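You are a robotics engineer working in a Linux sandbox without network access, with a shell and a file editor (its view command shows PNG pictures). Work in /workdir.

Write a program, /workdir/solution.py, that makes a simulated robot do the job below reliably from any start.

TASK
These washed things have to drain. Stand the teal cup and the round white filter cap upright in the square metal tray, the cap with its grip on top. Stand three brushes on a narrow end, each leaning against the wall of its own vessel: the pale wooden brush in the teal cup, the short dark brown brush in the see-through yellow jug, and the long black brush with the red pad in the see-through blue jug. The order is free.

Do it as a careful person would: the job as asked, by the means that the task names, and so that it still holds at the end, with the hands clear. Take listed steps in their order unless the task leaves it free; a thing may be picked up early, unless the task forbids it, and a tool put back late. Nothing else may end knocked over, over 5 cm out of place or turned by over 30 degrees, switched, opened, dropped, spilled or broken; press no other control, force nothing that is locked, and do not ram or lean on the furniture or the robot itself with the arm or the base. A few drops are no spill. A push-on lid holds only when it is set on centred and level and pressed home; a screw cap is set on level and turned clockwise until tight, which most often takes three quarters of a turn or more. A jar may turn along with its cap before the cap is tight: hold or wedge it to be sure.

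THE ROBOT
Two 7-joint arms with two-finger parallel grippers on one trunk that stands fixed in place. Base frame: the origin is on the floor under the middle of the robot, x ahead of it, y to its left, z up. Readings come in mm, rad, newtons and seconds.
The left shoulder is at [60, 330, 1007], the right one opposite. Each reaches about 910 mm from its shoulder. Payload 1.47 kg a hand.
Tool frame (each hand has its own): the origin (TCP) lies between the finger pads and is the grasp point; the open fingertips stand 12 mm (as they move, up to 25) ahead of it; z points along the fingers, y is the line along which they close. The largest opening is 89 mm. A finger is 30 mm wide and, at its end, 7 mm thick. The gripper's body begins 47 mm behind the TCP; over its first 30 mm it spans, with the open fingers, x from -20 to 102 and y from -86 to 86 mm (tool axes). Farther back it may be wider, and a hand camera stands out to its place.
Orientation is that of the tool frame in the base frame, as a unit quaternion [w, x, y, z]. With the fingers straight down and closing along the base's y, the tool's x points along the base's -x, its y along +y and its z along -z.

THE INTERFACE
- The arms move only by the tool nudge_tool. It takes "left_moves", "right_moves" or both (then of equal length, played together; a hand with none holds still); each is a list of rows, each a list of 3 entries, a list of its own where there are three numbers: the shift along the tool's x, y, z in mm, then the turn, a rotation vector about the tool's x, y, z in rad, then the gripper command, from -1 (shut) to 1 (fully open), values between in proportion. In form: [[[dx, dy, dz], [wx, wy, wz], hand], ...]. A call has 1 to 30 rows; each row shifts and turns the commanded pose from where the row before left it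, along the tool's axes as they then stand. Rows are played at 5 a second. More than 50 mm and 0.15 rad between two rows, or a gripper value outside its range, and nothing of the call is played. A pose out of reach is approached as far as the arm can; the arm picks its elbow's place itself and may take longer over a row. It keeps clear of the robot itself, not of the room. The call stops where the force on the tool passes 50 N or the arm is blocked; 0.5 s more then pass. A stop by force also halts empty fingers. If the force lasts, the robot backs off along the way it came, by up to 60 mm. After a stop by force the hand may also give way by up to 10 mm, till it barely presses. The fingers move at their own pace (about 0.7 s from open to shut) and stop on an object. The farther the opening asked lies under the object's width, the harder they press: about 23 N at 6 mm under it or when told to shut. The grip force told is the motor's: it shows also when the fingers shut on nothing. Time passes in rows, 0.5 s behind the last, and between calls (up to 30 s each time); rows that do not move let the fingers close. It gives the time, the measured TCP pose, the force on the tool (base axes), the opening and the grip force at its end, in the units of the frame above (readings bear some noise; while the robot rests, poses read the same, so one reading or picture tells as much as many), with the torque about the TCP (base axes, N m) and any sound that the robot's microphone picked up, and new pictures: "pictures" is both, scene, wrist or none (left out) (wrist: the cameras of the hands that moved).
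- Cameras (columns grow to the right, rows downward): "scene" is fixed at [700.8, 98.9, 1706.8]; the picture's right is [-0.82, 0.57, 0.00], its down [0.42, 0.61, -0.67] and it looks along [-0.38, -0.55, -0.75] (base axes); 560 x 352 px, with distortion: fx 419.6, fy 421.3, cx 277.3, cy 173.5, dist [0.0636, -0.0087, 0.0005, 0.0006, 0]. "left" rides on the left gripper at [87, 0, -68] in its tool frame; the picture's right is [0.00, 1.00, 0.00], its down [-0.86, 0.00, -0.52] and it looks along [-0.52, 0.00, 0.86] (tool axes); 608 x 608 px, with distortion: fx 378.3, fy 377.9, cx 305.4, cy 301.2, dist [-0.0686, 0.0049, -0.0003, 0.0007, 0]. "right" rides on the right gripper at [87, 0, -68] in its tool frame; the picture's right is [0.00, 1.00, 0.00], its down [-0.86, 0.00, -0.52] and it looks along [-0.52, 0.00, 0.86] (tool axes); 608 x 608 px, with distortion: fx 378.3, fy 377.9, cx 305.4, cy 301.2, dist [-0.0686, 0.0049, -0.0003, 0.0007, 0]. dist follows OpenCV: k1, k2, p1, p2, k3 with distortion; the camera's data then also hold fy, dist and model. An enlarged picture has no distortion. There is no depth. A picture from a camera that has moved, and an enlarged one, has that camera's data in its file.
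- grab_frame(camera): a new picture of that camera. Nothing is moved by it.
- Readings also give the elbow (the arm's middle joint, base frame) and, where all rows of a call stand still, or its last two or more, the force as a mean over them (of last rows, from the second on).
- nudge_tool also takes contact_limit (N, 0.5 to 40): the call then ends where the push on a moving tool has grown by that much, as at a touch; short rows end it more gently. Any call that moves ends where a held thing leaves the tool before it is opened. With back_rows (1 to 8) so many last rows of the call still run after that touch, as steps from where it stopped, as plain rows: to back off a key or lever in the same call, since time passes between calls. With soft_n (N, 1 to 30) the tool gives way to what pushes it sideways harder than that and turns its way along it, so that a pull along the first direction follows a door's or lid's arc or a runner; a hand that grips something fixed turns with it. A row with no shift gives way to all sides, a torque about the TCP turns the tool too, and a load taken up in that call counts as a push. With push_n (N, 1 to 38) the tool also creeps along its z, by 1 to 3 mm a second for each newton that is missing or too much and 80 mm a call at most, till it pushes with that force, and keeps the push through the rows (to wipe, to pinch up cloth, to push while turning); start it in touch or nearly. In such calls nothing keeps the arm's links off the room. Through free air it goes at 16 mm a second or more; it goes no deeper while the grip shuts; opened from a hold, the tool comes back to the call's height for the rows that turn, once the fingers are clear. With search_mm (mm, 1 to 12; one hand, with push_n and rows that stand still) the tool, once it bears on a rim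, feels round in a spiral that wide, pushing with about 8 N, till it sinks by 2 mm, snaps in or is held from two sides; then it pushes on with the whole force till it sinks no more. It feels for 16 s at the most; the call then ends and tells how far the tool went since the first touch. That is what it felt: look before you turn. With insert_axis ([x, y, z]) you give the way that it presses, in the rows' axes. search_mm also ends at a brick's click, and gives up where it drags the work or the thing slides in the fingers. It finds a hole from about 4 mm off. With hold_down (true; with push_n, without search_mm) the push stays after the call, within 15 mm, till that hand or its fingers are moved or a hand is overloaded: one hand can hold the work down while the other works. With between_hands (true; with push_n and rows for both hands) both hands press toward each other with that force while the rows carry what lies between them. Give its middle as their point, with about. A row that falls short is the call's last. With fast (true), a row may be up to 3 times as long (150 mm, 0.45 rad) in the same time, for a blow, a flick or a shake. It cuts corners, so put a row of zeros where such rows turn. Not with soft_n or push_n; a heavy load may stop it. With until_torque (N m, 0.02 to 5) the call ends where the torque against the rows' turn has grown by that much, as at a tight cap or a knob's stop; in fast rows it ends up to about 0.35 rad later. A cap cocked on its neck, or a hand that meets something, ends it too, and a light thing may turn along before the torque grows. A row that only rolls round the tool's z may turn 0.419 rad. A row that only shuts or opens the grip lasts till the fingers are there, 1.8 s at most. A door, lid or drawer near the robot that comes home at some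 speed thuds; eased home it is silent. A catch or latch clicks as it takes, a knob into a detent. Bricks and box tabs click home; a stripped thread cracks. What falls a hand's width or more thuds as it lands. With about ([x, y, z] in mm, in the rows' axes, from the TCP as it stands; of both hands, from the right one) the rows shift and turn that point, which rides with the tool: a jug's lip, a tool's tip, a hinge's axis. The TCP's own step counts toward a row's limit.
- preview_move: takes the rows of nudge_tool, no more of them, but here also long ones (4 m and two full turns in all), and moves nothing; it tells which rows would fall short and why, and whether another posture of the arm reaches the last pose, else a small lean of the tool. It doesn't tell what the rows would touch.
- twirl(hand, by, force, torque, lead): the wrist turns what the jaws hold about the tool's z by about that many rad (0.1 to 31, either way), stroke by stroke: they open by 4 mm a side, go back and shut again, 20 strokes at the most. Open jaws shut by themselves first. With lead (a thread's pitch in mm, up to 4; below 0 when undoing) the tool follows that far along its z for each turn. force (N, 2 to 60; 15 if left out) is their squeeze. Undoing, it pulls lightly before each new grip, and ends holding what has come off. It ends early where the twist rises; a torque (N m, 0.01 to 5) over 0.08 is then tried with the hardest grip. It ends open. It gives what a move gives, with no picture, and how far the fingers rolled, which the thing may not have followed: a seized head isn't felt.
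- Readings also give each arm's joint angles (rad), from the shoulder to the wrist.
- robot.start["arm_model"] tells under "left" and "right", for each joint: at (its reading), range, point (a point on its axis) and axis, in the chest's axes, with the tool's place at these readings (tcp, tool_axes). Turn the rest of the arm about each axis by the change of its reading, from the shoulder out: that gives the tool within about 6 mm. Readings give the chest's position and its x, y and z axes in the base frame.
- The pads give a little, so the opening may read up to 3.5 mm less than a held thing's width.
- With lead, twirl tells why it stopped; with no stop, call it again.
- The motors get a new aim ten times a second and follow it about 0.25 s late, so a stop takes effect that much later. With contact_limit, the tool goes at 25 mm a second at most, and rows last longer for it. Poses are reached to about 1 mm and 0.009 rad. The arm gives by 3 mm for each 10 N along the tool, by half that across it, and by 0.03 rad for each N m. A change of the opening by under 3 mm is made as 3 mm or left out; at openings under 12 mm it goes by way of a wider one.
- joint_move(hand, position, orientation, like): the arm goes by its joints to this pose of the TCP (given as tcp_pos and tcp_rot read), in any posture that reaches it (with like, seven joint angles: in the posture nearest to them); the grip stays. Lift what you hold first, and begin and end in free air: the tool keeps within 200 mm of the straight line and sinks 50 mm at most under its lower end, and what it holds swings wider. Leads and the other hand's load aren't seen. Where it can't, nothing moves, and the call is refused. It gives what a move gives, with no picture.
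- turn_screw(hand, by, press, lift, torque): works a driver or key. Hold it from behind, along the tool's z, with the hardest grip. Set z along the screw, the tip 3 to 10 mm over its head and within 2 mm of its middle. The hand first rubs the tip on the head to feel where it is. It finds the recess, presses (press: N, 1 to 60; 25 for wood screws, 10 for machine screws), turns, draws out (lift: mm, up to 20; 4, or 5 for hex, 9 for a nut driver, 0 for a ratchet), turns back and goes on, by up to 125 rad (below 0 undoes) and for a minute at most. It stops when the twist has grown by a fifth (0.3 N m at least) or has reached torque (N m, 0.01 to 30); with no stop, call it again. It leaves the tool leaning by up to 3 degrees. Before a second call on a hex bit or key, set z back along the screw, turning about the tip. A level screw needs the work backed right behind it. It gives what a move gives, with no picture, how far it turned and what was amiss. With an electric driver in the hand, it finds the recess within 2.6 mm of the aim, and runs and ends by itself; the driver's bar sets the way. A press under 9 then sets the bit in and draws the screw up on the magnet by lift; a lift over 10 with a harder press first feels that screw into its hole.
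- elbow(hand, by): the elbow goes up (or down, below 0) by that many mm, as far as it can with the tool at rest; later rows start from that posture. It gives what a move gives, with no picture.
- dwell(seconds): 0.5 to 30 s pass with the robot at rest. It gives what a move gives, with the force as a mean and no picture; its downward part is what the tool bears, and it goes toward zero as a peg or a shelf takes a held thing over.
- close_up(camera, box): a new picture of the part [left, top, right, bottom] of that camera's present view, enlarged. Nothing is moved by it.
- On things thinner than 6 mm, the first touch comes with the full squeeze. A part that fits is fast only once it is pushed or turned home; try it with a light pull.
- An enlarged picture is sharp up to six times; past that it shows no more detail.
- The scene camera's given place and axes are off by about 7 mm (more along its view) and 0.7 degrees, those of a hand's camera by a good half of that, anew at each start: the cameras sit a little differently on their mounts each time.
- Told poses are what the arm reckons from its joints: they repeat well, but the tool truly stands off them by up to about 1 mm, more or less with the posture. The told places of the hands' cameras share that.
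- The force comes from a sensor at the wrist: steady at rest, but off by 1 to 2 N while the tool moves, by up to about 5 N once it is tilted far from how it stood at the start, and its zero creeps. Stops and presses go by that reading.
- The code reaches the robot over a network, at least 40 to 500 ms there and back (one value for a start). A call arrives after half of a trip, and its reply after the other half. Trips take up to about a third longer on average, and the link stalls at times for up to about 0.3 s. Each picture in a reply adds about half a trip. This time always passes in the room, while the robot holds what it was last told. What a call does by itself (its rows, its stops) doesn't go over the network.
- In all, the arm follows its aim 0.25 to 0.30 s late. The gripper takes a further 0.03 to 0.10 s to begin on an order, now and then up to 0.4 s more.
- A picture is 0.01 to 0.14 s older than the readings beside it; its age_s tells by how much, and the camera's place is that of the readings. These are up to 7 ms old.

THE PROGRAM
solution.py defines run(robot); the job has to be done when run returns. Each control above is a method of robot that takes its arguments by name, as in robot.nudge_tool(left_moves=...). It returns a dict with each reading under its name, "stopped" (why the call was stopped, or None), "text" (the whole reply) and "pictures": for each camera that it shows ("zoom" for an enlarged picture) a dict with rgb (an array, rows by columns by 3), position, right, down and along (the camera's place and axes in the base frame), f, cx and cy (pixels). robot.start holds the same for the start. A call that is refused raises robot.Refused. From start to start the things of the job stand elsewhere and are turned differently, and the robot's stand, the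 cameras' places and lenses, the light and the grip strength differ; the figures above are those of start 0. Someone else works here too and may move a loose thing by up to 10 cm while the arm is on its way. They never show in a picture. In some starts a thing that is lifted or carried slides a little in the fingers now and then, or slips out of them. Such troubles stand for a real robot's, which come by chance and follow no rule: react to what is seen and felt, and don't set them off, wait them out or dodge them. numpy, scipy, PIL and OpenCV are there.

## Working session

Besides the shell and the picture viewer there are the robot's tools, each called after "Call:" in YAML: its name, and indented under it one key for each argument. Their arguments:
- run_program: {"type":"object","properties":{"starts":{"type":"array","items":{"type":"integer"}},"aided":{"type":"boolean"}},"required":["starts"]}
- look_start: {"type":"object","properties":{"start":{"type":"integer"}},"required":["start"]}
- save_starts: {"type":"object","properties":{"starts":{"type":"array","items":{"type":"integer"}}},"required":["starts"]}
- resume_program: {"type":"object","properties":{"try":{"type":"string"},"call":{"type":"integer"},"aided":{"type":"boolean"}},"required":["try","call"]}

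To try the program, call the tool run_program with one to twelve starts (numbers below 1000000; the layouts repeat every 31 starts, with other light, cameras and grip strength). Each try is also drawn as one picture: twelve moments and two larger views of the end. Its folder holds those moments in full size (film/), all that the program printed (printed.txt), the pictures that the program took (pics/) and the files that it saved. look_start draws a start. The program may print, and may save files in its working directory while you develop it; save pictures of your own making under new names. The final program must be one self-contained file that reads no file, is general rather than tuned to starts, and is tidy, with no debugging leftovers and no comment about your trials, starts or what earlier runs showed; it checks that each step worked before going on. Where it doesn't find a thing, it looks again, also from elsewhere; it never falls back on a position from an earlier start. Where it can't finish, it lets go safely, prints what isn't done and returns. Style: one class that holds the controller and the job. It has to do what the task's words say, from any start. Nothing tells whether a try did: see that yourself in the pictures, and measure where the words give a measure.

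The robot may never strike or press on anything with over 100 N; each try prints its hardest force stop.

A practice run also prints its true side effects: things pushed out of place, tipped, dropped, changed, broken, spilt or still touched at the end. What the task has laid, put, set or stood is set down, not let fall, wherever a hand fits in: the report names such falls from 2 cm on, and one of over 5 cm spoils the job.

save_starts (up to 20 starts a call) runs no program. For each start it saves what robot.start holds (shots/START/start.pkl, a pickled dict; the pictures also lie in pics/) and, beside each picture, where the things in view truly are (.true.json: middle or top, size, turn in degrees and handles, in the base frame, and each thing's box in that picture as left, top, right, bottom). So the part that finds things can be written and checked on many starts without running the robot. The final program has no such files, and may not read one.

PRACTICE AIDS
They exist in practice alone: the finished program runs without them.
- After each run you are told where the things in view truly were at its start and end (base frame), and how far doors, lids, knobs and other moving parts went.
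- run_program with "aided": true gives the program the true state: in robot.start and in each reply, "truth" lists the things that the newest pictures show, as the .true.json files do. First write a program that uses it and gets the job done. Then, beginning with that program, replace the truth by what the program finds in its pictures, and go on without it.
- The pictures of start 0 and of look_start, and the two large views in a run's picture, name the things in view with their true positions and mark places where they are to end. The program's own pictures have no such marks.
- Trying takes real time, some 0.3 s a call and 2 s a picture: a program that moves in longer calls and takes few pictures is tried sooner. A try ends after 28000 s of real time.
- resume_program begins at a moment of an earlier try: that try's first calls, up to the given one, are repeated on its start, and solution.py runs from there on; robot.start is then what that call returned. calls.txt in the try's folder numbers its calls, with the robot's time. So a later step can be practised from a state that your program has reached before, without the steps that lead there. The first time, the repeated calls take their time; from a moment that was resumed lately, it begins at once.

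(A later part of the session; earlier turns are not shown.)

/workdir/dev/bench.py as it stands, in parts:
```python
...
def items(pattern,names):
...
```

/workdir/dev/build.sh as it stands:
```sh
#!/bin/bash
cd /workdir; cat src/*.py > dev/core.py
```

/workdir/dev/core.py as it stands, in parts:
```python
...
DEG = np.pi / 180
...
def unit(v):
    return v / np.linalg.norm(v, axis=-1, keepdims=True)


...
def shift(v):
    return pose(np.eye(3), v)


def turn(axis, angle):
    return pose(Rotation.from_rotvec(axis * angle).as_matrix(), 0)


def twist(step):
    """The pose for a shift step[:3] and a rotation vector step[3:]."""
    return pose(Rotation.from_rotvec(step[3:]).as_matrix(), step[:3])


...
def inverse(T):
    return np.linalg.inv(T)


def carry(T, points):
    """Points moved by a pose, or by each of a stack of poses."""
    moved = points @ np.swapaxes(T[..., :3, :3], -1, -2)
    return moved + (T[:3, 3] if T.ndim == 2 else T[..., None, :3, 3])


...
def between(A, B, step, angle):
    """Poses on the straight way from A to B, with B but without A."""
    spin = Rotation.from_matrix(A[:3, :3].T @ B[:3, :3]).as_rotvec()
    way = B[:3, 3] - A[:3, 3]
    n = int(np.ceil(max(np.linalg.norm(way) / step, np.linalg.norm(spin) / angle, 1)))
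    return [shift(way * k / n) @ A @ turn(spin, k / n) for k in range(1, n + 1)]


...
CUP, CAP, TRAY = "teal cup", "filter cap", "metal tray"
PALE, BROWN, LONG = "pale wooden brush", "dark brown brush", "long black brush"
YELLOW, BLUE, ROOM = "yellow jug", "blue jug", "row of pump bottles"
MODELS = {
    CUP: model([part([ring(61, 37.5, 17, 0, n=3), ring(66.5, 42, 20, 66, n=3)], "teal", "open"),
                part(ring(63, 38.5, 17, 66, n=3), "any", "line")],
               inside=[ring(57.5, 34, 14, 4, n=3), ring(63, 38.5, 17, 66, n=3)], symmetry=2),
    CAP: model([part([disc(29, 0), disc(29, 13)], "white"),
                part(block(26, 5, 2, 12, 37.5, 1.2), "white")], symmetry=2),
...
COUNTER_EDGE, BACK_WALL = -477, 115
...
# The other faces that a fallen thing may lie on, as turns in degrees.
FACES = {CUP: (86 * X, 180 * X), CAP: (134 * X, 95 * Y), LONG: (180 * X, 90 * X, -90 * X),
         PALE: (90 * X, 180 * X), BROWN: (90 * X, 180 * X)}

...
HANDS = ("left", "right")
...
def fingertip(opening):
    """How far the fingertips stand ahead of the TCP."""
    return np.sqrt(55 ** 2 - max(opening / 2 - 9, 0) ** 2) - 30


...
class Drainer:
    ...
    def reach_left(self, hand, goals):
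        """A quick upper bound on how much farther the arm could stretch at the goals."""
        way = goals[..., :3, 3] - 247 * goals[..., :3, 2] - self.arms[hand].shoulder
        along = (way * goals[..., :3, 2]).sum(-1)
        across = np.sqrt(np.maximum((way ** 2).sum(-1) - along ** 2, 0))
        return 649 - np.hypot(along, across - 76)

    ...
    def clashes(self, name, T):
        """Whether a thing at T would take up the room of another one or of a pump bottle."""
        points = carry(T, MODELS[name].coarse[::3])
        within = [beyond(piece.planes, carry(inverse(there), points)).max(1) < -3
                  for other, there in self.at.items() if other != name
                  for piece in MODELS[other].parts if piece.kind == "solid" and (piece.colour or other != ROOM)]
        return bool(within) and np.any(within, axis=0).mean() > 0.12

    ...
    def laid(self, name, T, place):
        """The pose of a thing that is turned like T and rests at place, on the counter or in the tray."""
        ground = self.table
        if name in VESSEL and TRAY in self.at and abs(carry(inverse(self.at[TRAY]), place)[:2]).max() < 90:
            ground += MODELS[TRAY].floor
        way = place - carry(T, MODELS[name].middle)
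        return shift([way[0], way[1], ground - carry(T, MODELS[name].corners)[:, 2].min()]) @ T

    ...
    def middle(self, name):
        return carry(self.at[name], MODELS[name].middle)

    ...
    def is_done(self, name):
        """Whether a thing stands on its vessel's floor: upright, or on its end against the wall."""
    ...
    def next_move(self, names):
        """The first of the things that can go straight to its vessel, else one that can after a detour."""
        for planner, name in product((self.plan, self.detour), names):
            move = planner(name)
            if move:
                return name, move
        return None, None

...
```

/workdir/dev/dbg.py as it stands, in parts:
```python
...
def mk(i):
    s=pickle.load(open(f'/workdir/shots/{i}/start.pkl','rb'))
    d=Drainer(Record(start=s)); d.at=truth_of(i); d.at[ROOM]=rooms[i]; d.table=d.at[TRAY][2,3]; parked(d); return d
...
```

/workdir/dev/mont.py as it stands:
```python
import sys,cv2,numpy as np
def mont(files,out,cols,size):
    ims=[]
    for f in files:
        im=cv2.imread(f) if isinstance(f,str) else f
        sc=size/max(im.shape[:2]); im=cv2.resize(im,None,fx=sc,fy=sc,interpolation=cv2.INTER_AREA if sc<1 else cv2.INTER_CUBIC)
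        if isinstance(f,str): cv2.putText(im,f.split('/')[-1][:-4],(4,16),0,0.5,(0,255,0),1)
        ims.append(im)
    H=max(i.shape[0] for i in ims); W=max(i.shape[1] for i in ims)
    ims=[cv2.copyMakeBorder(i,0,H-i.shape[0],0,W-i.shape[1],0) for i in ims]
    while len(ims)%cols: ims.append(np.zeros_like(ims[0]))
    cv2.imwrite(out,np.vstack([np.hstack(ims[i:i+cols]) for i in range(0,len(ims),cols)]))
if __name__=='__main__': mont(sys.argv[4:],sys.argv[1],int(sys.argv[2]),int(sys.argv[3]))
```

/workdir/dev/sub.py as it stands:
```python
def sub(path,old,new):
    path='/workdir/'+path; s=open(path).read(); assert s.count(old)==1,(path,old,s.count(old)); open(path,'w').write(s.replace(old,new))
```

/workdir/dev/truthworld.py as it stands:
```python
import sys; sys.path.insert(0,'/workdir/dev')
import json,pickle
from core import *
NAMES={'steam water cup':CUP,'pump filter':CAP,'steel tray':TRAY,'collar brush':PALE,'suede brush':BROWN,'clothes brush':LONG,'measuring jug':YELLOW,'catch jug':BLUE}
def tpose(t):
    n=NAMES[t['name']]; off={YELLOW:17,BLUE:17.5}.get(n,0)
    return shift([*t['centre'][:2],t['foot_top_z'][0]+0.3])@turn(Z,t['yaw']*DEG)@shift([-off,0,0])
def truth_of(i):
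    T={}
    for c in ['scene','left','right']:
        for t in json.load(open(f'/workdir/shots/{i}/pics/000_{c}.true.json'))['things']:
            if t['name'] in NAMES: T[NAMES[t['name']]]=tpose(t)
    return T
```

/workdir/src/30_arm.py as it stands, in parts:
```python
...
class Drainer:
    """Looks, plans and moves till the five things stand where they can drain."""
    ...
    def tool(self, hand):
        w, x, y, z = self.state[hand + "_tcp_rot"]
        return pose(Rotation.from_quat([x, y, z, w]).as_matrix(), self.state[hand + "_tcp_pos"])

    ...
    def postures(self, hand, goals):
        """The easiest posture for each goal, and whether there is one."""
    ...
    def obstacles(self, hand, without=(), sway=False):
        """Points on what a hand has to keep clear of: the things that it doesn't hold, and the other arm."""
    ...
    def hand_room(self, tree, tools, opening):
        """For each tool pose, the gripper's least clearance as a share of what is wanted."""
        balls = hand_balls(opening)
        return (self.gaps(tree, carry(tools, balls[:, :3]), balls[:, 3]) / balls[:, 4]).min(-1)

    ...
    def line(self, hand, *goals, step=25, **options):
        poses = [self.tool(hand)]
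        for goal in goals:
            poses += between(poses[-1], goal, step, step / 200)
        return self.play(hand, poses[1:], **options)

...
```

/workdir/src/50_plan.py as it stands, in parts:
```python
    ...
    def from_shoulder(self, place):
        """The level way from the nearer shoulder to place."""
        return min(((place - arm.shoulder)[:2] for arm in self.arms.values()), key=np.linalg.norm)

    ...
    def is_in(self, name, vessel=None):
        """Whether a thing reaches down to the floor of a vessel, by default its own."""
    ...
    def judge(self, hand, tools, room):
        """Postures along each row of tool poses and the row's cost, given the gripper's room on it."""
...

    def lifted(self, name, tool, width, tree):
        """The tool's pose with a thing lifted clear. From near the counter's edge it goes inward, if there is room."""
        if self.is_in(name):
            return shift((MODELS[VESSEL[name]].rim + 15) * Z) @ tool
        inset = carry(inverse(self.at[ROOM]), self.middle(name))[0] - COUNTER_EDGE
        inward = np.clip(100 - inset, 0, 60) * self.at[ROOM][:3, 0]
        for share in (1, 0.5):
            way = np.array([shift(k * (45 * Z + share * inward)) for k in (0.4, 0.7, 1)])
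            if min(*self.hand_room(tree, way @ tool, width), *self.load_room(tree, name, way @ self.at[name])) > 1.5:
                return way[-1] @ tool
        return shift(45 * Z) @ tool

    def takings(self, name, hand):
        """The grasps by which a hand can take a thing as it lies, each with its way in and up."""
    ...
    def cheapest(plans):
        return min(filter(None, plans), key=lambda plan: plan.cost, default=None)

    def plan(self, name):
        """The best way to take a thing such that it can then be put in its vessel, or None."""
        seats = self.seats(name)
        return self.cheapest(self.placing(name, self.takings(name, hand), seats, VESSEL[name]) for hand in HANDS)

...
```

```bash
cd /workdir/dev; cat > mkfalls.py <<'EOF'
"""States in which a thing has fallen somewhere near its way from the counter to its vessel."""
from dbg import *
FA={BROWN:[0*X,90*X,90*X,180*X,90*Y],PALE:[0*X,90*X,90*X,180*X,90*Y],LONG:[0*X,180*X,0*X,90*X,-90*Y],CAP:[0*X,0*X,134*X,134*X,95*Y],CUP:[0*X,0*X,0*X,86*X,86*X]}
def todo_of(d): return [n for n,v in VESSEL.items() if not d.is_done(n) and (v!=CUP or d.is_done(CUP))]
out=[]
for i in map(int,sys.argv[2:]):
    d=mk(i); rng=np.random.default_rng(i); seen=set()
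    while True:
        n,m=d.next_move(todo_of(d))
        if not m: break
        if n not in seen:
            seen.add(n); a,b=d.middle(n),d.middle(VESSEL[n]); tree=d.obstacles(None,[n])
            for face in FA[n]*2:
                for _ in range(500):
                    p=a+(b-a)*rng.uniform(0,1)+np.r_[rng.normal(0,55,2),0]; T=d.laid(n,turn(Z,rng.uniform(0,7))@turn(face,DEG),p)
                    P=carry(T,MODELS[n].coarse)
                    inves=any(np.linalg.norm((p-d.at[v][:3,3])[:2])<45 for v in (CUP,YELLOW,BLUE) if v!=n)
                    if tree.query(P)[0].min()>4 and carry(inverse(d.at[ROOM]),p)[0]>COUNTER_EDGE+15 and not inves and not d.clashes(n,T): break
                out.append((i,n,tuple(face),{**d.at,n:T}))
        d.at[n]=getattr(m.seat,'settled',m.seat.way[2])
pickle.dump(out,open(sys.argv[1],'wb'))
EOF
(python mkfalls.py falls_a.pkl $(seq 0 2 30) & python mkfalls.py falls_b.pkl $(seq 1 2 30); wait)
cat > takefalls.py <<'EOF'
from dbg import *
cases=pickle.load(open(sys.argv[1],'rb')); res=[]; last=None
for k,(i,n,face,at) in enumerate(cases):
    if len(sys.argv)>2 and n[:4] not in sys.argv[2]: continue
    if i!=last: d=mk(i); last=i
    d.at=dict(at); res.append((k,i,n,face,sum(len(d.takings(n,h)) for h in HANDS),np.linalg.norm(d.from_shoulder(d.middle(n))),d.is_in(n,TRAY),d.is_done(n)))
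pickle.dump(res,open('/tmp/res_'+sys.argv[1],'wb'))
EOF
cat > sumfalls.py <<'EOF'
import pickle,collections
R=[(f,*r) for f in 'ab' for r in pickle.load(open(f'/tmp/res_falls_{f}.pkl','rb'))]
G=collections.defaultdict(list)
for r in R: G[r[3][:4],tuple(map(int,r[4]))].append(r)
for k,v in sorted(G.items()):
    bad=[r for r in v if not r[5] and not r[8]]
    print(k,len(bad),'/',len(v),' '.join(f"{r[0]}{r[1]}:{r[6]:.0f}{'T' if r[7] else ''}" for r in bad[:14]))
EOF
time (python takefalls.py falls_a.pkl & python takefalls.py falls_b.pkl; wait); python sumfalls.py
```

```text
Still running in the background as job /tmp/bash_jobs.1000/acdcc9e84d1b (pid 16987).
```

```bash
cat /tmp/bash_jobs.1000/acdcc9e84d1b/std*
```

```text
real	12m43.951s
user	24m40.265s
sys	0m0.455s
('dark', (0, 0, 0)) 5 / 62 a235:802 a530:829 a730:782 a780:645 b335:700
('dark', (0, 90, 0)) 2 / 62 a89:695 a434:826
('dark', (90, 0, 0)) 12 / 124 a31:605 a87:812 a536:798 a537:705 a787:742 b287:704 b437:819 b581:727 b641:735 b647:693 b736:790 b737:815
('dark', (180, 0, 0)) 7 / 62 a133:711 a338:793 a383:742 a733:790 b83:753 b138:703 b733:737
('filt', (0, 0, 0)) 0 / 124 
('filt', (0, 95, 0)) 15 / 62 a69:463 a269:485 a314:679 a669:657 a769:537 b119:661 b214:517 b364:669 b514:545 b519:536 b564:543 b569:519 b664:618 b669:583
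('filt', (134, 0, 0)) 5 / 124 b18:544 b212:612 b318:757 b363:598 b612:699
('long', (0, -90, 0)) 0 / 62 
('long', (0, 0, 0)) 5 / 124 a195:706 a697:785 b40:713 b147:755 b547:646
('long', (90, 0, 0)) 2 / 62 a248:691 b98:762
('long', (180, 0, 0)) 1 / 62 a141:735
('pale', (0, 0, 0)) 1 / 62 b120:725
('pale', (0, 90, 0)) 0 / 62 
('pale', (90, 0, 0)) 0 / 124 
('pale', (180, 0, 0)) 0 / 62 
('teal', (0, 0, 0)) 0 / 186 
('teal', (86, 0, 0)) 44 / 124 a3:592 a4:474 a54:650 a104:734 a153:662 a154:629 a158:569 a204:609 a208:636 a209:689 a308:747 a309:785 a403:669 a404:744
```

```bash
cd /workdir/dev; python - <<'EOF'
import pickle
from dbg import *
bad=[]
for f in 'ab':
    C=pickle.load(open(f'falls_{f}.pkl','rb'))
    bad+=[(f+str(r[0]),*C[r[0]]) for r in pickle.load(open(f'/tmp/res_falls_{f}.pkl','rb')) if not r[4] and not r[7]]
# the state of 1448 (layout 22)
d=mk(22); at=dict(d.at); tr=at[TRAY]
print({n[:5]:(T[:2,3].round(),round(np.arctan2(T[1,0],T[0,0])/DEG)) for n,T in at.items()})
pickle.dump(bad,open('falls_bad.pkl','wb'))
EOF
cat > skew.py <<'EOF'
from dbg import *
bad=pickle.load(open('falls_bad.pkl','rb'))[int(sys.argv[1])::2]
plain=Drainer.grasps
def variant(rots,back=0):
    def g(name):
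        out=[]
        for gr in plain(name):
            tip=shift((fingertip(gr.width)-6)*Z)
            for r in rots: out.append(Record(tool=gr.tool@tip@twist(np.r_[0,0,-back,np.array(r)*DEG])@inverse(tip),width=gr.width+3,cost=gr.cost+3))
        return out
    return g
V={'yaw15':variant([15*Z,-15*Z]),'roll15':variant([15*X,-15*X]),'roll25':variant([25*X,-25*X]),'back5':variant([0*X],5)}
for key,i,n,face,at in bad:
    if n==CUP: continue
    d=mk(i); d.at=dict(at); o=[]
    for k,g in V.items():
        d.grasps=g; o.append(f'{k}={sum(len(d.takings(n,h)) for h in HANDS)}')
    # why: reach alone / clearance alone
    R=C=0
    for h in HANDS:
        G=[g for g in plain(n) if (at[n]@g.tool)[2,2]<-.2]; tools=np.array([at[n]@g.tool for g in G]); R+=d.postures(h,tools)[1].sum()
    tree=d.obstacles(None); C=sum(d.hand_room(tree,T,g.width+9)>.15 for T,g in zip(tools,G))
    near=sorted((round(cKDTree(carry(T,MODELS[m].points)).query(carry(at[n],MODELS[n].coarse))[0].min()),m[:4]) for m,T in at.items() if m!=n)[:2]
    print(key,n[:4],tuple(map(int,face)),f'{np.linalg.norm(d.from_shoulder(d.middle(n))):.0f} reach={R} clear={C}',*o,near,flush=True)
EOF
(python skew.py 0 >/tmp/s0 & python skew.py 1 > /tmp/s1; wait); sort -k2,5 /tmp/s0 /tmp/s1
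```

```text
{'long ': (array([509., -90.]), 88), 'blue ': (array([795., -34.]), 125), 'dark ': (array([618.,  46.]), -49), 'yello': (array([684., 214.]), -39), 'teal ': (array([ 618., -106.]), -2), 'metal': (array([ 733., -290.]), -2), 'filte': (array([ 568., -352.]), -139), 'pale ': (array([ 534., -264.]), -2), 'row o': (array([ 922., -171.]), -2)}
a235 dark (0, 0, 0) 802 reach=40 clear=21 yaw15=0 roll15=0 roll25=0 back5=0 [(20, 'row '), (69, 'yell')]
a530 dark (0, 0, 0) 829 reach=0 clear=2 yaw15=0 roll15=0 roll25=0 back5=0 [(7, 'yell'), (89, 'row ')]
a730 dark (0, 0, 0) 782 reach=8 clear=52 yaw15=2 roll15=18 roll25=53 back5=0 [(19, 'yell'), (100, 'blue')]
a780 dark (0, 0, 0) 645 reach=58 clear=6 yaw15=0 roll15=2 roll25=38 back5=0 [(10, 'yell'), (110, 'blue')]
b335 dark (0, 0, 0) 700 reach=48 clear=12 yaw15=0 roll15=11 roll25=18 back5=0 [(10, 'yell'), (108, 'row ')]
a434 dark (0, 90, 0) 826 reach=84 clear=15 yaw15=1 roll15=7 roll25=14 back5=1 [(4, 'blue'), (28, 'yell')]
a89 dark (0, 90, 0) 695 reach=104 clear=13 yaw15=0 roll15=14 roll25=37 back5=0 [(15, 'yell'), (32, 'row ')]
a133 dark (180, 0, 0) 711 reach=42 clear=15 yaw15=0 roll15=17 roll25=0 back5=0 [(20, 'yell'), (37, 'blue')]
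a338 dark (180, 0, 0) 793 reach=0 clear=2 yaw15=0 roll15=0 roll25=0 back5=0 [(6, 'yell'), (53, 'blue')]
a383 dark (180, 0, 0) 742 reach=34 clear=48 yaw15=0 roll15=15 roll25=0 back5=0 [(22, 'blue'), (111, 'yell')]
a733 dark (180, 0, 0) 790 reach=16 clear=33 yaw15=0 roll15=0 roll25=0 back5=0 [(27, 'blue'), (147, 'meta')]
b138 dark (180, 0, 0) 703 reach=45 clear=3 yaw15=2 roll15=19 roll25=0 back5=0 [(27, 'yell'), (64, 'blue')]
b733 dark (180, 0, 0) 737 reach=50 clear=27 yaw15=0 roll15=18 roll25=0 back5=0 [(18, 'yell'), (72, 'blue')]
b83 dark (180, 0, 0) 753 reach=40 clear=12 yaw15=2 roll15=27 roll25=0 back5=0 [(30, 'blue'), (72, 'yell')]
a31 dark (90, 0, 0) 605 reach=64 clear=0 yaw15=1 roll15=0 roll25=0 back5=0 [(8, 'blue'), (12, 'yell')]
a536 dark (90, 0, 0) 798 reach=40 clear=26 yaw15=0 roll15=0 roll25=0 back5=0 [(34, 'yell'), (40, 'row ')]
a537 dark (90, 0, 0) 705 reach=50 clear=3 yaw15=0 roll15=1 roll25=0 back5=0 [(6, 'yell'), (79, 'blue')]
a787 dark (90, 0, 0) 742 reach=32 clear=18 yaw15=0 roll15=11 roll25=0 back5=0 [(22, 'yell'), (58, 'blue')]
a87 dark (90, 0, 0) 812 reach=40 clear=11 yaw15=0 roll15=0 roll25=0 back5=0 [(46, 'yell'), (59, 'row ')]
b287 dark (90, 0, 0) 704 reach=78 clear=38 yaw15=0 roll15=0 roll25=0 back5=0 [(8, 'yell'), (132, 'row ')]
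b437 dark (90, 0, 0) 819 reach=58 clear=19 yaw15=0 roll15=0 roll25=0 back5=0 [(23, 'yell'), (75, 'row ')]
b581 dark (90, 0, 0) 727 reach=32 clear=20 yaw15=0 roll15=6 roll25=0 back5=0 [(56, 'yell'), (68, 'blue')]
b641 dark (90, 0, 0) 735 reach=70 clear=9 yaw15=0 roll15=4 roll25=0 back5=0 [(5, 'blue'), (25, 'long')]
b647 dark (90, 0, 0) 693 reach=74 clear=1 yaw15=0 roll15=16 roll25=0 back5=2 [(8, 'blue'), (21, 'long')]
b736 dark (90, 0, 0) 790 reach=40 clear=22 yaw15=0 roll15=0 roll25=0 back5=0 [(27, 'blue'), (46, 'yell')]
b737 dark (90, 0, 0) 815 reach=24 clear=16 yaw15=0 roll15=0 roll25=0 back5=0 [(21, 'yell'), (61, 'blue')]
a269 filt (0, 95, 0) 485 reach=22 clear=0 yaw15=0 roll15=0 roll25=0 back5=0 [(6, 'meta'), (47, 'row ')]
a314 filt (0, 95, 0) 679 reach=2 clear=0 yaw15=2 roll15=1 roll25=0 back5=1 [(10, 'meta'), (30, 'teal')]
a669 filt (0, 95, 0) 657 reach=4 clear=0 yaw15=2 roll15=0 roll25=0 back5=1 [(5, 'row '), (32, 'meta')]
a69 filt (0, 95, 0) 463 reach=36 clear=0 yaw15=2 roll15=1 roll25=2 back5=0 [(12, 'pale'), (81, 'long')]
a769 filt (0, 95, 0) 537 reach=7 clear=0 yaw15=0 roll15=0 roll25=1 back5=0 [(7, 'meta'), (42, 'teal')]
b119 filt (0, 95, 0) 661 reach=4 clear=12 yaw15=0 roll15=10 roll25=6 back5=0 [(26, 'meta'), (35, 'pale')]
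b214 filt (0, 95, 0) 517 reach=44 clear=0 yaw15=0 roll15=0 roll25=0 back5=0 [(4, 'pale'), (57, 'meta')]
b364 filt (0, 95, 0) 669 reach=4 clear=8 yaw15=0 roll15=6 roll25=5 back5=0 [(67, 'meta'), (75, 'row ')]
b514 filt (0, 95, 0) 545 reach=8 clear=6 yaw15=2 roll15=2 roll25=0 back5=3 [(21, 'meta'), (49, 'pale')]
b519 filt (0, 95, 0) 536 reach=44 clear=0 yaw15=1 roll15=0 roll25=3 back5=1 [(13, 'meta'), (13, 'pale')]
b564 filt (0, 95, 0) 543 reach=12 clear=0 yaw15=0 roll15=0 roll25=0 back5=0 [(7, 'meta'), (37, 'teal')]
b569 filt (0, 95, 0) 519 reach=44 clear=0 yaw15=1 roll15=1 roll25=1 back5=1 [(5, 'pale'), (23, 'meta')]
b664 filt (0, 95, 0) 618 reach=4 clear=0 yaw15=2 roll15=0 roll25=0 back5=1 [(14, 'meta'), (27, 'pale')]
b669 filt (0, 95, 0) 583 reach=40 clear=0 yaw15=0 roll15=1 roll25=3 back5=0 [(12, 'pale'), (30, 'meta')]
b714 filt (0, 95, 0) 633 reach=4 clear=10 yaw15=0 roll15=2 roll25=1 back5=0 [(15, 'meta'), (30, 'row ')]
b18 filt (134, 0, 0) 544 reach=24 clear=0 yaw15=0 roll15=2 roll25=6 back5=0 [(10, 'meta'), (15, 'pale')]
b212 filt (134, 0, 0) 612 reach=14 clear=0 yaw15=0 roll15=0 roll25=0 back5=0 [(8, 'meta'), (11, 'pale')]
b318 filt (134, 0, 0) 757 reach=24 clear=0 yaw15=0 roll15=0 roll25=0 back5=0 [(8, 'blue'), (15, 'meta')]
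b363 filt (134, 0, 0) 598 reach=8 clear=4 yaw15=0 roll15=0 roll25=1 back5=0 [(10, 'meta'), (31, 'teal')]
b612 filt (134, 0, 0) 699 reach=6 clear=6 yaw15=2 roll15=4 roll25=6 back5=0 [(15, 'meta'), (37, 'row ')]
a195 long (0, 0, 0) 706 reach=14 clear=14 yaw15=0 roll15=0 roll25=0 back5=0 [(19, 'blue'), (79, 'meta')]
a697 long (0, 0, 0) 785 reach=4 clear=0 yaw15=0 roll15=0 roll25=0 back5=0 [(8, 'row '), (11, 'blue')]
b147 long (0, 0, 0) 755 reach=0 clear=26 yaw15=0 roll15=0 roll25=0 back5=0 [(32, 'blue'), (50, 'yell')]
b40 long (0, 0, 0) 713 reach=23 clear=0 yaw15=0 roll15=0 roll25=0 back5=0 [(27, 'blue'), (31, 'yell')]
b547 long (0, 0, 0) 646 reach=32 clear=18 yaw15=2 roll15=0 roll25=0 back5=0 [(22, 'blue'), (114, 'yell')]
a141 long (180, 0, 0) 735 reach=14 clear=6 yaw15=0 roll15=5 roll25=0 back5=0 [(7, 'blue'), (60, 'yell')]
a248 long (90, 0, 0) 691 reach=23 clear=6 yaw15=2 roll15=18 roll25=22 back5=1 [(40, 'blue'), (72, 'meta')]
b98 long (90, 0, 0) 762 reach=4 clear=0 yaw15=0 roll15=2 roll25=2 back5=0 [(12, 'yell'), (17, 'blue')]
b120 pale (0, 0, 0) 725 reach=46 clear=50 yaw15=0 roll15=42 roll25=54 back5=0 [(8, 'meta'), (40, 'teal')]
```

```bash
cd /workdir/dev; cat > c1448.py <<'EOF'
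from dbg import *
exec(open('skew.py').read().split("V={")[0].replace("bad=pickle.load(open('falls_bad.pkl','rb'))[int(sys.argv[1])::2]",""))
d=mk(22)
for n in (CUP,CAP,PALE):
    m=d.plan(n); d.at[n]=m.seat.way[2]
m=d.plan(BROWN); print(m.hold.tools[2][:3,3],m.tools[0][:3,3],m.tools[0][:3,2])
T=turn(Z,-81*DEG)@turn(X,-90*DEG)
if T[0,2]>0: T=turn(Z,-81*DEG)@turn(X,90*DEG)
d.at[BROWN]=d.laid(BROWN,T,np.array([824,152,0.])); print(d.at[BROWN],d.middle(BROWN))
pickle.dump(d.at,open('at1448.pkl','wb'))
for dx in (0,-10,-21):
  d.at[BROWN]=d.laid(BROWN,T,np.array([824+dx,152,0.]))
  for k,g in {'plain':plain,'yaw15':variant([15*Z,-15*Z]),'yaw30':variant([30*Z,-30*Z]),'roll15':variant([15*X,-15*X]),'roll25':variant([25*X,-25*X]),'roll25b':variant([25*X,-25*X],5),'roll20b':variant([20*X,-20*X],3)}.items():
    d.grasps=g; print(dx,k,[len(d.takings(BROWN,h)) for h in HANDS])
EOF
python c1448.py
```

```text
[589.82  78.42 986.26] [ 689.77  216.   1120.22] [ 0.47  0.18 -0.87]
[[  0.16   0.    -0.99 844.74]
 [ -0.99   0.    -0.16 155.29]
 [  0.     1.     0.   920.3 ]
 [  0.     0.     0.     1.  ]] [824.  152.  920.3]
0 plain [0, 0]
0 yaw15 [0, 0]
0 yaw30 [0, 0]
0 roll15 [0, 0]
0 roll25 [0, 0]
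0 roll25b [2, 0]
0 roll20b [2, 0]
-10 plain [0, 0]
-10 yaw15 [0, 0]
-10 yaw30 [0, 0]
-10 roll15 [0, 0]
-10 roll25 [0, 0]
-10 roll25b [1, 0]
-10 roll20b [0, 0]
-21 plain [0, 0]
-21 yaw15 [0, 0]
-21 yaw30 [0, 0]
-21 roll15 [0, 0]
-21 roll25 [0, 0]
-21 roll25b [3, 0]
-21 roll20b [0, 0]
```

```bash
cd /workdir; cp -r src dev/src_v6; cat > /tmp/e.py <<'EOF'
from sub import sub
sub('src/10_shapes.py','''FACES = {CUP: (86 * X, 180 * X), CAP: (134 * X, 95 * Y), LONG: (180 * X, 90 * X, -90 * X),
         PALE: (90 * X, 180 * X), BROWN: (90 * X, 180 * X)}''','''FACES = {CUP: (86 * X, 180 * X), CAP: (134 * X, 95 * Y), LONG: (180 * X, 90 * X, -90 * X, -90 * Y),
         PALE: (90 * X, 180 * X, 90 * Y), BROWN: (90 * X, 180 * X, 90 * Y)}''')
sub('src/50_plan.py','''        inset = carry(inverse(self.at[ROOM]), self.middle(name))[0] - COUNTER_EDGE
        inward = np.clip(100 - inset, 0, 60) * self.at[ROOM][:3, 0]
''','''        inward = np.clip(100 - self.inset(self.middle(name)), 0, 60) * self.at[ROOM][:3, 0]
''')
sub('src/50_plan.py','''    def lifted(self,''','''    def inset(self, place):
        """How far place lies behind the counter's front edge."""
        return carry(inverse(self.at[ROOM]), place)[0] - COUNTER_EDGE

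    def lifted(self,''')
open('src/50_plan.py','a').write('''
    def stroke(self, name, hand, way):
        """The best stroke of a hand's shut fingers that pushes a thing by the level shift way, or None."""
        middle, ahead = self.middle(name), unit(way)
        offsets = carry(self.at[name], MODELS[name].points) - middle
        rear = (offsets[abs(offsets @ np.cross(Z, ahead)) < 15] @ ahead).min()
        touch = middle + (rear - 10) * ahead + min(self.table + 20 - middle[2], 0) * Z
        everything, others, rows, rooms = self.obstacles(hand), self.obstacles(hand, [name]), [], []
        for heading, tilt, roll in product(range(0, 360, 30), (10, 25, 40, 55), range(0, 360, 45)):
            tool = turn(Z, heading * DEG) @ turn(Y, (180 - tilt) * DEG) @ turn(Z, roll * DEG) @ shift(-fingertip(0) * Z)
            start, end, back = shift(touch - 12 * ahead) @ tool, shift(touch + way) @ tool, 70 * unit(Z - tool[:3, 2])
            row = np.array([shift(back) @ start, start, end, shift(back) @ end])
            if self.reach_left(hand, row).min() > 5:
                room = min(self.hand_room(tree, np.array(between(A, B, 20, 1)), 0).min()
                           for tree, A, B in zip((everything, others, others), row, row[1:]))
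                if room > 0.5:
                    rows.append(row)
                    rooms.append(room)
        if rows:
            chains, costs = self.judge(hand, np.array(rows), np.array(rooms))
            k = costs.argmin()
            if np.isfinite(costs[k]):
                return Record(hand=hand, tools=rows[k], postures=chains[k], cost=costs[k])
        return None

    def way_out(self, name):
        """A stroke that pushes a thing over free counter to where more grasps reach it, or None."""
        here, tree, options = self.at[name], self.obstacles(None, [name]), []
        least = sum(len(self.takings(name, hand)) for hand in HANDS)
        for heading, far in product(range(0, 360, 30), (40, 90)):
            way = carry(turn(Z, heading * DEG), far * X)
            self.at[name] = shift(way) @ here
            passed = carry(np.array(between(here, self.at[name], 10, 1)), MODELS[name].coarse)
            if tree.query(passed, distance_upper_bound=5)[0].min() > 3 and self.inset(self.middle(name)) > 70:
                options.append((sum(len(self.takings(name, hand)) for hand in HANDS), way))
        self.at[name] = here
        ways = [way for count, way in sorted(options, key=itemgetter(0), reverse=True) if count > least]
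        strokes = (self.cheapest(self.stroke(name, hand, way) for hand in HANDS) for way in ways)
        return next(filter(None, strokes), None)
''')
EOF
PYTHONPATH=dev:$PYTHONPATH python /tmp/e.py; bash dev/build.sh; awk 'length>120' dev/core.py; tail -c 300 dev/src_v6/50_plan.py | cat -A | tail -4; cd dev; cat > rake.py <<'EOF'
from dbg import *
bad=([('1448',22,BROWN,(90,0,0),pickle.load(open('at1448.pkl','rb')))]+pickle.load(open('falls_bad.pkl','rb')))
bad=[b for b in bad if b[2][:4] in sys.argv[2]][int(sys.argv[1])::2]
for key,i,n,face,at in bad:
    d=mk(i); d.at=dict(at); t=time.time(); s=d.way_out(n); o='NONE'
    if s:
        w=(s.tools[2]-s.tools[1])[:3,3]; w=w-12*unit(w); d.at[n]=shift(w)@d.at[n]
        o=f'{s.hand} c{s.cost:.1f} way {w[:2].round()} tilt {np.arccos(-s.tools[1][2,2])/DEG:.0f} takings {sum(len(d.takings(n,h)) for h in HANDS)}'
    print(key,n[:4],tuple(map(int,face)),o,f'{time.time()-t:.0f}s',flush=True)
EOF
(timeout 560 python rake.py 0 dark,long,pale,filt >/tmp/s0 & timeout 560 python rake.py 1 dark,long,pale,filt > /tmp/s1; wait); sort -k2,5 /tmp/s0 /tmp/s1
```

```text
            offsets = [apart(seat.way[2], move.seat.way[2]) for seat in seats]$
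            seats = [seat for seat, (distance, angle) in zip(seats, offsets) if distance > 70 or 0.3 < angle < 2.8]$
        return None$
$
a235 dark (0, 0, 0) NONE 9s
a530 dark (0, 0, 0) NONE 1s
a730 dark (0, 0, 0) NONE 7s
a780 dark (0, 0, 0) left c1.1 way [-90.   0.] tilt 25 takings 54 21s
b335 dark (0, 0, 0) left c1.6 way [-45.  78.] tilt 25 takings 13 9s
a434 dark (0, 90, 0) NONE 12s
a89 dark (0, 90, 0) left c0.6 way [40.  0.] tilt 40 takings 4 21s
a133 dark (180, 0, 0) left c0.9 way [-78. -45.] tilt 25 takings 52 13s
a338 dark (180, 0, 0) NONE 2s
a383 dark (180, 0, 0) left c1.7 way [-78.  45.] tilt 25 takings 77 22s
a733 dark (180, 0, 0) left c1.6 way [-78. -45.] tilt 55 takings 34 12s
b138 dark (180, 0, 0) left c1.1 way [-78. -45.] tilt 25 takings 61 17s
b733 dark (180, 0, 0) left c1.1 way [-78. -45.] tilt 25 takings 71 15s
b83 dark (180, 0, 0) left c1.2 way [-78. -45.] tilt 25 takings 88 17s
1448 dark (90, 0, 0) NONE 4s
a31 dark (90, 0, 0) NONE 11s
a536 dark (90, 0, 0) NONE 9s
a537 dark (90, 0, 0) left c3.2 way [-90.   0.] tilt 25 takings 50 13s
a787 dark (90, 0, 0) right c0.3 way [ 0. 40.] tilt 40 takings 10 9s
a87 dark (90, 0, 0) right c1.2 way [ 20. -35.] tilt 55 takings 5 16s
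b287 dark (90, 0, 0) left c0.6 way [35. 20.] tilt 40 takings 4 29s
b437 dark (90, 0, 0) NONE 11s
b581 dark (90, 0, 0) left c2.8 way [-90.   0.] tilt 25 takings 16 12s
b641 dark (90, 0, 0) right c1.5 way [-78.  45.] tilt 55 takings 56 22s
b647 dark (90, 0, 0) NONE 20s
b736 dark (90, 0, 0) left c3.2 way [-90.   0.] tilt 40 takings 40 13s
b737 dark (90, 0, 0) NONE 7s
a269 filt (0, 95, 0) right c0.3 way [-45.  78.] tilt 10 takings 12 7s
a314 filt (0, 95, 0) NONE 2s
a669 filt (0, 95, 0) right c0.9 way [-40.   0.] tilt 10 takings 2 3s
a69 filt (0, 95, 0) right c0.3 way [ 78. -45.] tilt 10 takings 12 5s
a769 filt (0, 95, 0) right c1.7 way [-45.  78.] tilt 55 takings 5 4s
b119 filt (0, 95, 0) right c1.0 way [-35.  20.] tilt 40 takings 2 3s
b214 filt (0, 95, 0) NONE 17s
b364 filt (0, 95, 0) left c0.3 way [-45.  78.] tilt 25 takings 2 3s
b514 filt (0, 95, 0) right c0.3 way [-20.  35.] tilt 25 takings 6 4s
b519 filt (0, 95, 0) NONE 14s
b564 filt (0, 95, 0) right c0.5 way [  0. -90.] tilt 10 takings 2 14s
b569 filt (0, 95, 0) NONE 12s
b664 filt (0, 95, 0) NONE 6s
b669 filt (0, 95, 0) NONE 9s
b714 filt (0, 95, 0) right c0.8 way [-40.   0.] tilt 10 takings 2 2s
b18 filt (134, 0, 0) right c0.9 way [-45. -78.] tilt 10 takings 14 5s
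b212 filt (134, 0, 0) NONE 16s
b318 filt (134, 0, 0) NONE 1s
b363 filt (134, 0, 0) left c0.8 way [-40.   0.] tilt 40 takings 6 3s
b612 filt (134, 0, 0) right c1.0 way [-90.   0.] tilt 25 takings 6 3s
a195 long (0, 0, 0) left c1.8 way [-78. -45.] tilt 40 takings 17 8s
a697 long (0, 0, 0) NONE 2s
b147 long (0, 0, 0) NONE 3s
b40 long (0, 0, 0) NONE 10s
b547 long (0, 0, 0) left c0.8 way [-78. -45.] tilt 25 takings 26 15s
a141 long (180, 0, 0) left c1.6 way [-20. -35.] tilt 25 takings 1 15s
a248 long (90, 0, 0) left c2.3 way [-90.   0.] tilt 40 takings 19 10s
b98 long (90, 0, 0) NONE 5s
b120 pale (0, 0, 0) right c1.1 way [-40.   0.] tilt 25 takings 46 12s
```

```bash
cd /workdir/dev; cat > rakemap.py <<'EOF'
from dbg import *
bad=([('1448',22,BROWN,(90,0,0),pickle.load(open('at1448.pkl','rb')))]+pickle.load(open('falls_bad.pkl','rb')))
keys=sys.argv[2].split(','); ims=[]
for key,i,n,face,at in bad:
    if key not in keys: continue
    d=mk(i); d.at=dict(at); c=d.middle(n); im=np.full((440,440,3),255,'u1')
    px=lambda P:np.round(np.stack([220-(P[...,1]-c[1]),220-(P[...,0]-c[0])],-1)).astype(int)
    for m,T in at.items():
        for p in px(carry(T,MODELS[m].points)): cv2.circle(im,p,1,(0,0,200) if m==n else (150,150,150),-1)
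    for h,col in zip(HANDS,((0,160,0),(255,0,0))):
        cv2.line(im,px(c+unit(d.arms[h].shoulder-c)*170),px(c+unit(d.arms[h].shoulder-c)*260),col,2)
        for a in range(0,360,30):
            w=carry(turn(Z,a*DEG),60*X)
            if d.stroke(n,h,w): cv2.arrowedLine(im,px(c),px(c+w*(1 if h=='left' else .7)),col,2)
    cv2.putText(im,key,(5,20),0,.7,(0,0,0),2); ims.append(im)
cv2.imwrite(sys.argv[1],np.vstack([np.hstack(ims[k:k+3]) for k in (0,3)]))
EOF
(python rakemap.py /tmp/m0.png 1448,a235,a530,a730,a338,a31 & python rakemap.py /tmp/m1.png a536,b437,b647,b737,b147,b40; wait); python -c "
import cv2,numpy as np
cv2.imwrite('../viz/rake.png',np.vstack([cv2.imread('/tmp/m0.png'),cv2.imread('/tmp/m1.png')]))"
```

```text
(no output)
```

View /workdir/viz/rake.png

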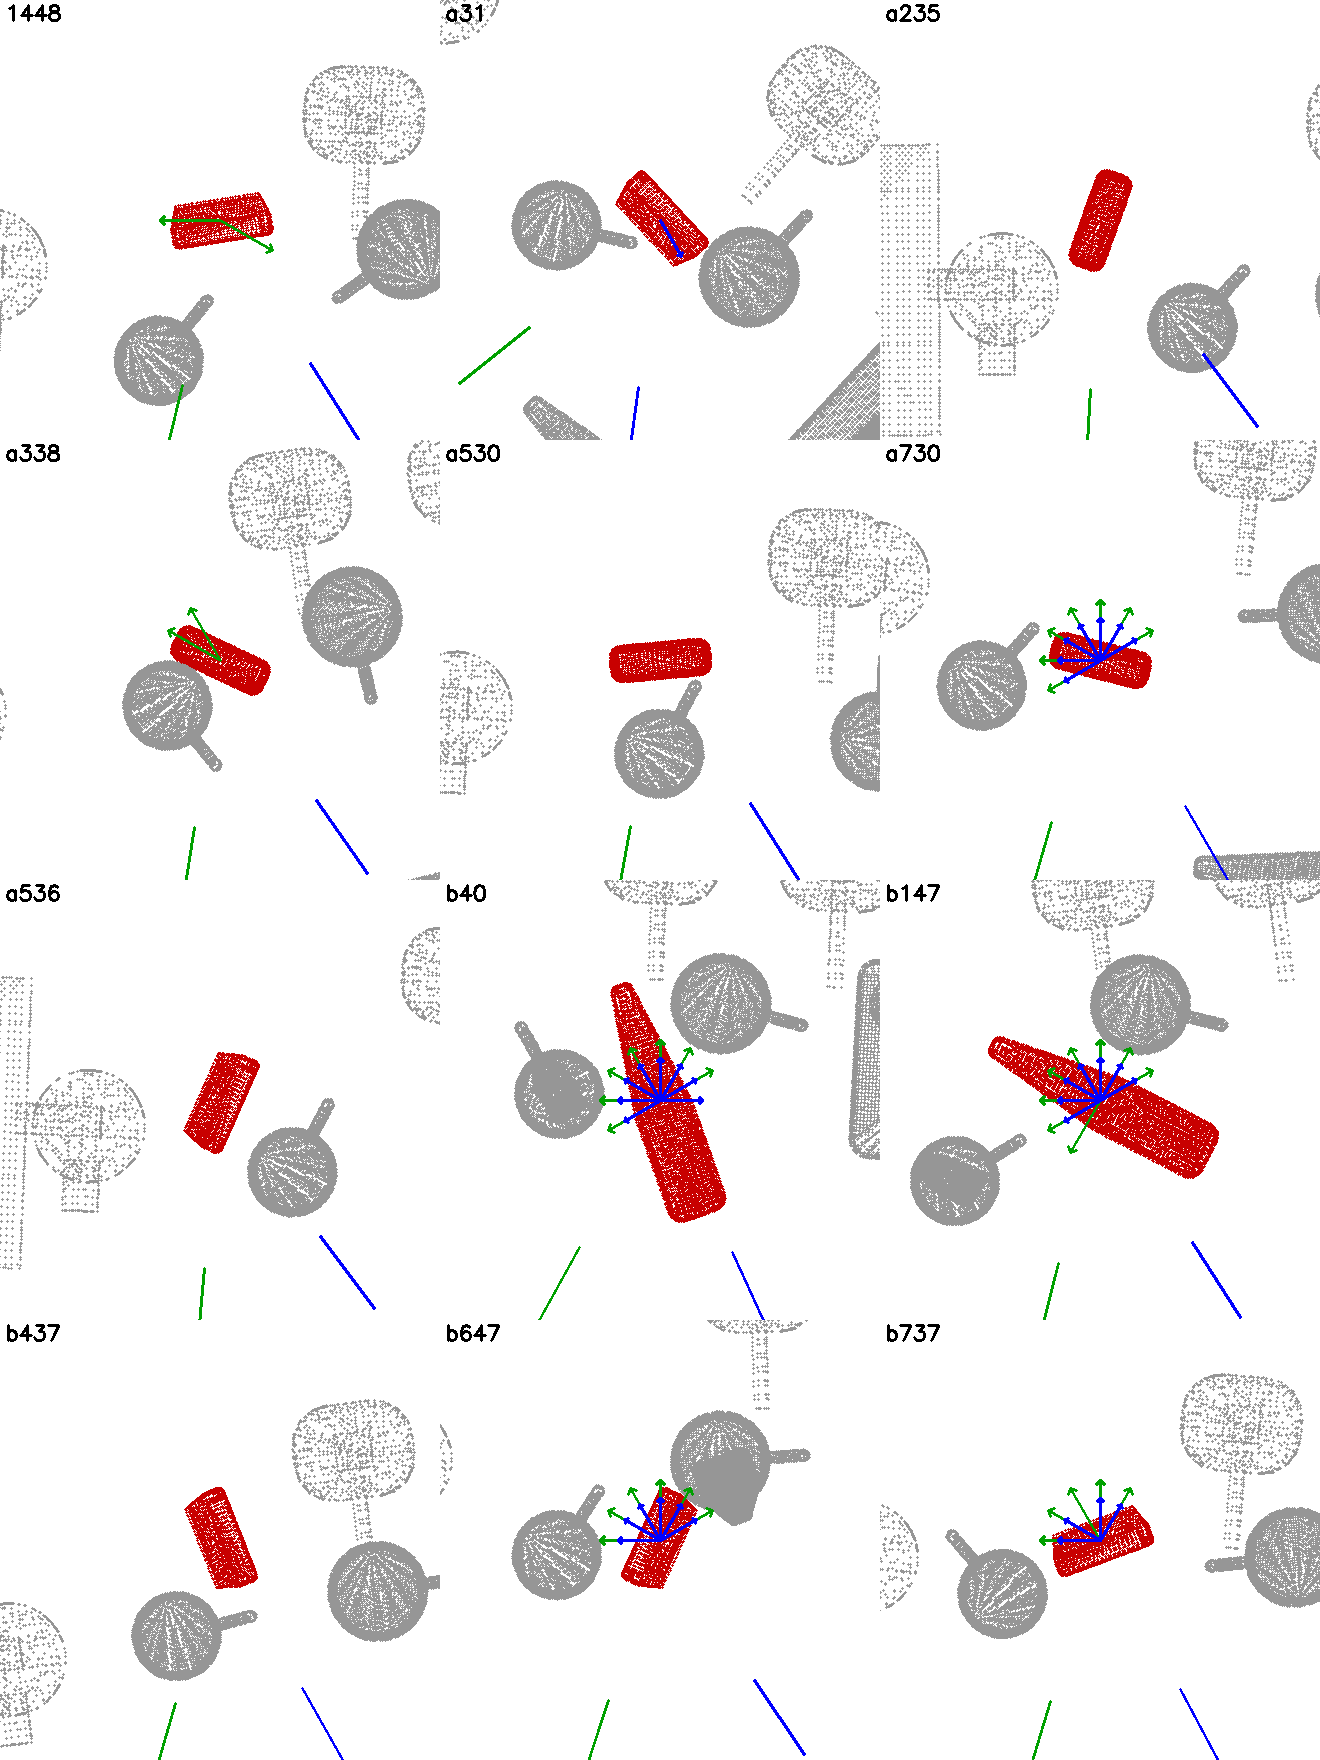

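```bash
cd /workdir; cmp solution.py dev/final_v6.py && echo "solution is v6"; cp src/50_plan.py dev/plan_with_rake.py; cp dev/src_v6/50_plan.py src/50_plan.py; diff -r src dev/src_v6; bash dev/build.sh; cd dev; cat > skew2.py <<'EOF'
from dbg import *
bad=([('1448',22,BROWN,(90,0,0),pickle.load(open('at1448.pkl','rb')))]+pickle.load(open('falls_bad.pkl','rb')))
bad=[b for b in bad if b[2] in (BROWN,PALE)][int(sys.argv[1])::2]
plain=Drainer.grasps
def variant(a,own):
    def g(name):
        out=[]
        for gr,side in product(plain(name),(1,-1)):
            tip=carry(gr.tool,np.array([0,side*gr.width/2,fingertip(gr.width)]))
            axis=X*np.sign(gr.tool[0,0]) if own else gr.tool[:3,0]
            out.append(Record(tool=shift(tip)@turn(axis,side*a*DEG)@shift(-tip)@gr.tool,width=gr.width,cost=gr.cost+3))
            other=np.array([0,-side*gr.width/2,fingertip(gr.width)])
            assert (carry(out[-1].tool,other)-carry(gr.tool,other))@gr.tool[:3,2]<0
        return out
    return g
V={f'{"long" if own else "tool"}{a}':variant(a,own) for own in (0,1) for a in (12,20,28)}
for key,i,n,face,at in bad:
    d=mk(i); d.at=dict(at); o=[]
    for k,g in V.items():
        d.grasps=g; o.append(f'{k}={sum(len(d.takings(n,h)) for h in HANDS)}')
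    print(key,n[:4],tuple(map(int,face)),f'{np.linalg.norm(d.from_shoulder(d.middle(n))):.0f}',*o,flush=True)
EOF
(python skew2.py 0 >/tmp/s0 & python skew2.py 1 > /tmp/s1; wait); sort -k2,5 /tmp/s0 /tmp/s1
```

```text
solution is v6
diff -r src/10_shapes.py dev/src_v6/10_shapes.py
235,236c235,236
< FACES = {CUP: (86 * X, 180 * X), CAP: (134 * X, 95 * Y), LONG: (180 * X, 90 * X, -90 * X, -90 * Y),
<          PALE: (90 * X, 180 * X, 90 * Y), BROWN: (90 * X, 180 * X, 90 * Y)}
---
> FACES = {CUP: (86 * X, 180 * X), CAP: (134 * X, 95 * Y), LONG: (180 * X, 90 * X, -90 * X),
>          PALE: (90 * X, 180 * X), BROWN: (90 * X, 180 * X)}
a235 dark (0, 0, 0) 802 tool12=0 tool20=0 tool28=0 long12=0 long20=0 long28=0
a530 dark (0, 0, 0) 829 tool12=0 tool20=0 tool28=0 long12=0 long20=0 long28=0
a730 dark (0, 0, 0) 782 tool12=16 tool20=22 tool28=77 long12=12 long20=22 long28=58
a780 dark (0, 0, 0) 645 tool12=2 tool20=27 tool28=50 long12=2 long20=27 long28=39
b335 dark (0, 0, 0) 700 tool12=9 tool20=13 tool28=22 long12=9 long20=9 long28=11
a434 dark (0, 90, 0) 826 tool12=4 tool20=9 tool28=24 long12=1 long20=0 long28=0
a89 dark (0, 90, 0) 695 tool12=8 tool20=47 tool28=81 long12=4 long20=17 long28=34
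a133 dark (180, 0, 0) 711 tool12=16 tool20=14 tool28=17 long12=19 long20=16 long28=21
a338 dark (180, 0, 0) 793 tool12=0 tool20=22 tool28=20 long12=0 long20=12 long28=16
a383 dark (180, 0, 0) 742 tool12=6 tool20=43 tool28=82 long12=6 long20=22 long28=32
a733 dark (180, 0, 0) 790 tool12=0 tool20=28 tool28=60 long12=0 long20=22 long28=39
b138 dark (180, 0, 0) 703 tool12=25 tool20=66 tool28=64 long12=4 long20=45 long28=40
b733 dark (180, 0, 0) 737 tool12=22 tool20=52 tool28=74 long12=23 long20=48 long28=58
b83 dark (180, 0, 0) 753 tool12=21 tool20=67 tool28=110 long12=8 long20=42 long28=62
1448 dark (90, 0, 0) 784 tool12=0 tool20=2 tool28=1 long12=0 long20=2 long28=1
a31 dark (90, 0, 0) 605 tool12=0 tool20=0 tool28=1 long12=0 long20=0 long28=1
a536 dark (90, 0, 0) 798 tool12=2 tool20=0 tool28=0 long12=0 long20=3 long28=2
a537 dark (90, 0, 0) 705 tool12=1 tool20=2 tool28=49 long12=1 long20=1 long28=32
a787 dark (90, 0, 0) 742 tool12=24 tool20=67 tool28=67 long12=26 long20=51 long28=39
a87 dark (90, 0, 0) 812 tool12=1 tool20=2 tool28=14 long12=2 long20=5 long28=16
b287 dark (90, 0, 0) 704 tool12=0 tool20=0 tool28=33 long12=0 long20=0 long28=0
b437 dark (90, 0, 0) 819 tool12=0 tool20=0 tool28=0 long12=0 long20=0 long28=0
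b581 dark (90, 0, 0) 727 tool12=13 tool20=10 tool28=9 long12=12 long20=11 long28=9
b641 dark (90, 0, 0) 735 tool12=29 tool20=33 tool28=45 long12=22 long20=30 long28=26
b647 dark (90, 0, 0) 693 tool12=32 tool20=70 tool28=68 long12=4 long20=42 long28=43
b736 dark (90, 0, 0) 790 tool12=2 tool20=12 tool28=60 long12=4 long20=16 long28=30
b737 dark (90, 0, 0) 815 tool12=0 tool20=0 tool28=1 long12=0 long20=0 long28=1
b120 pale (0, 0, 0) 725 tool12=34 tool20=55 tool28=89 long12=10 long20=49 long28=72
```

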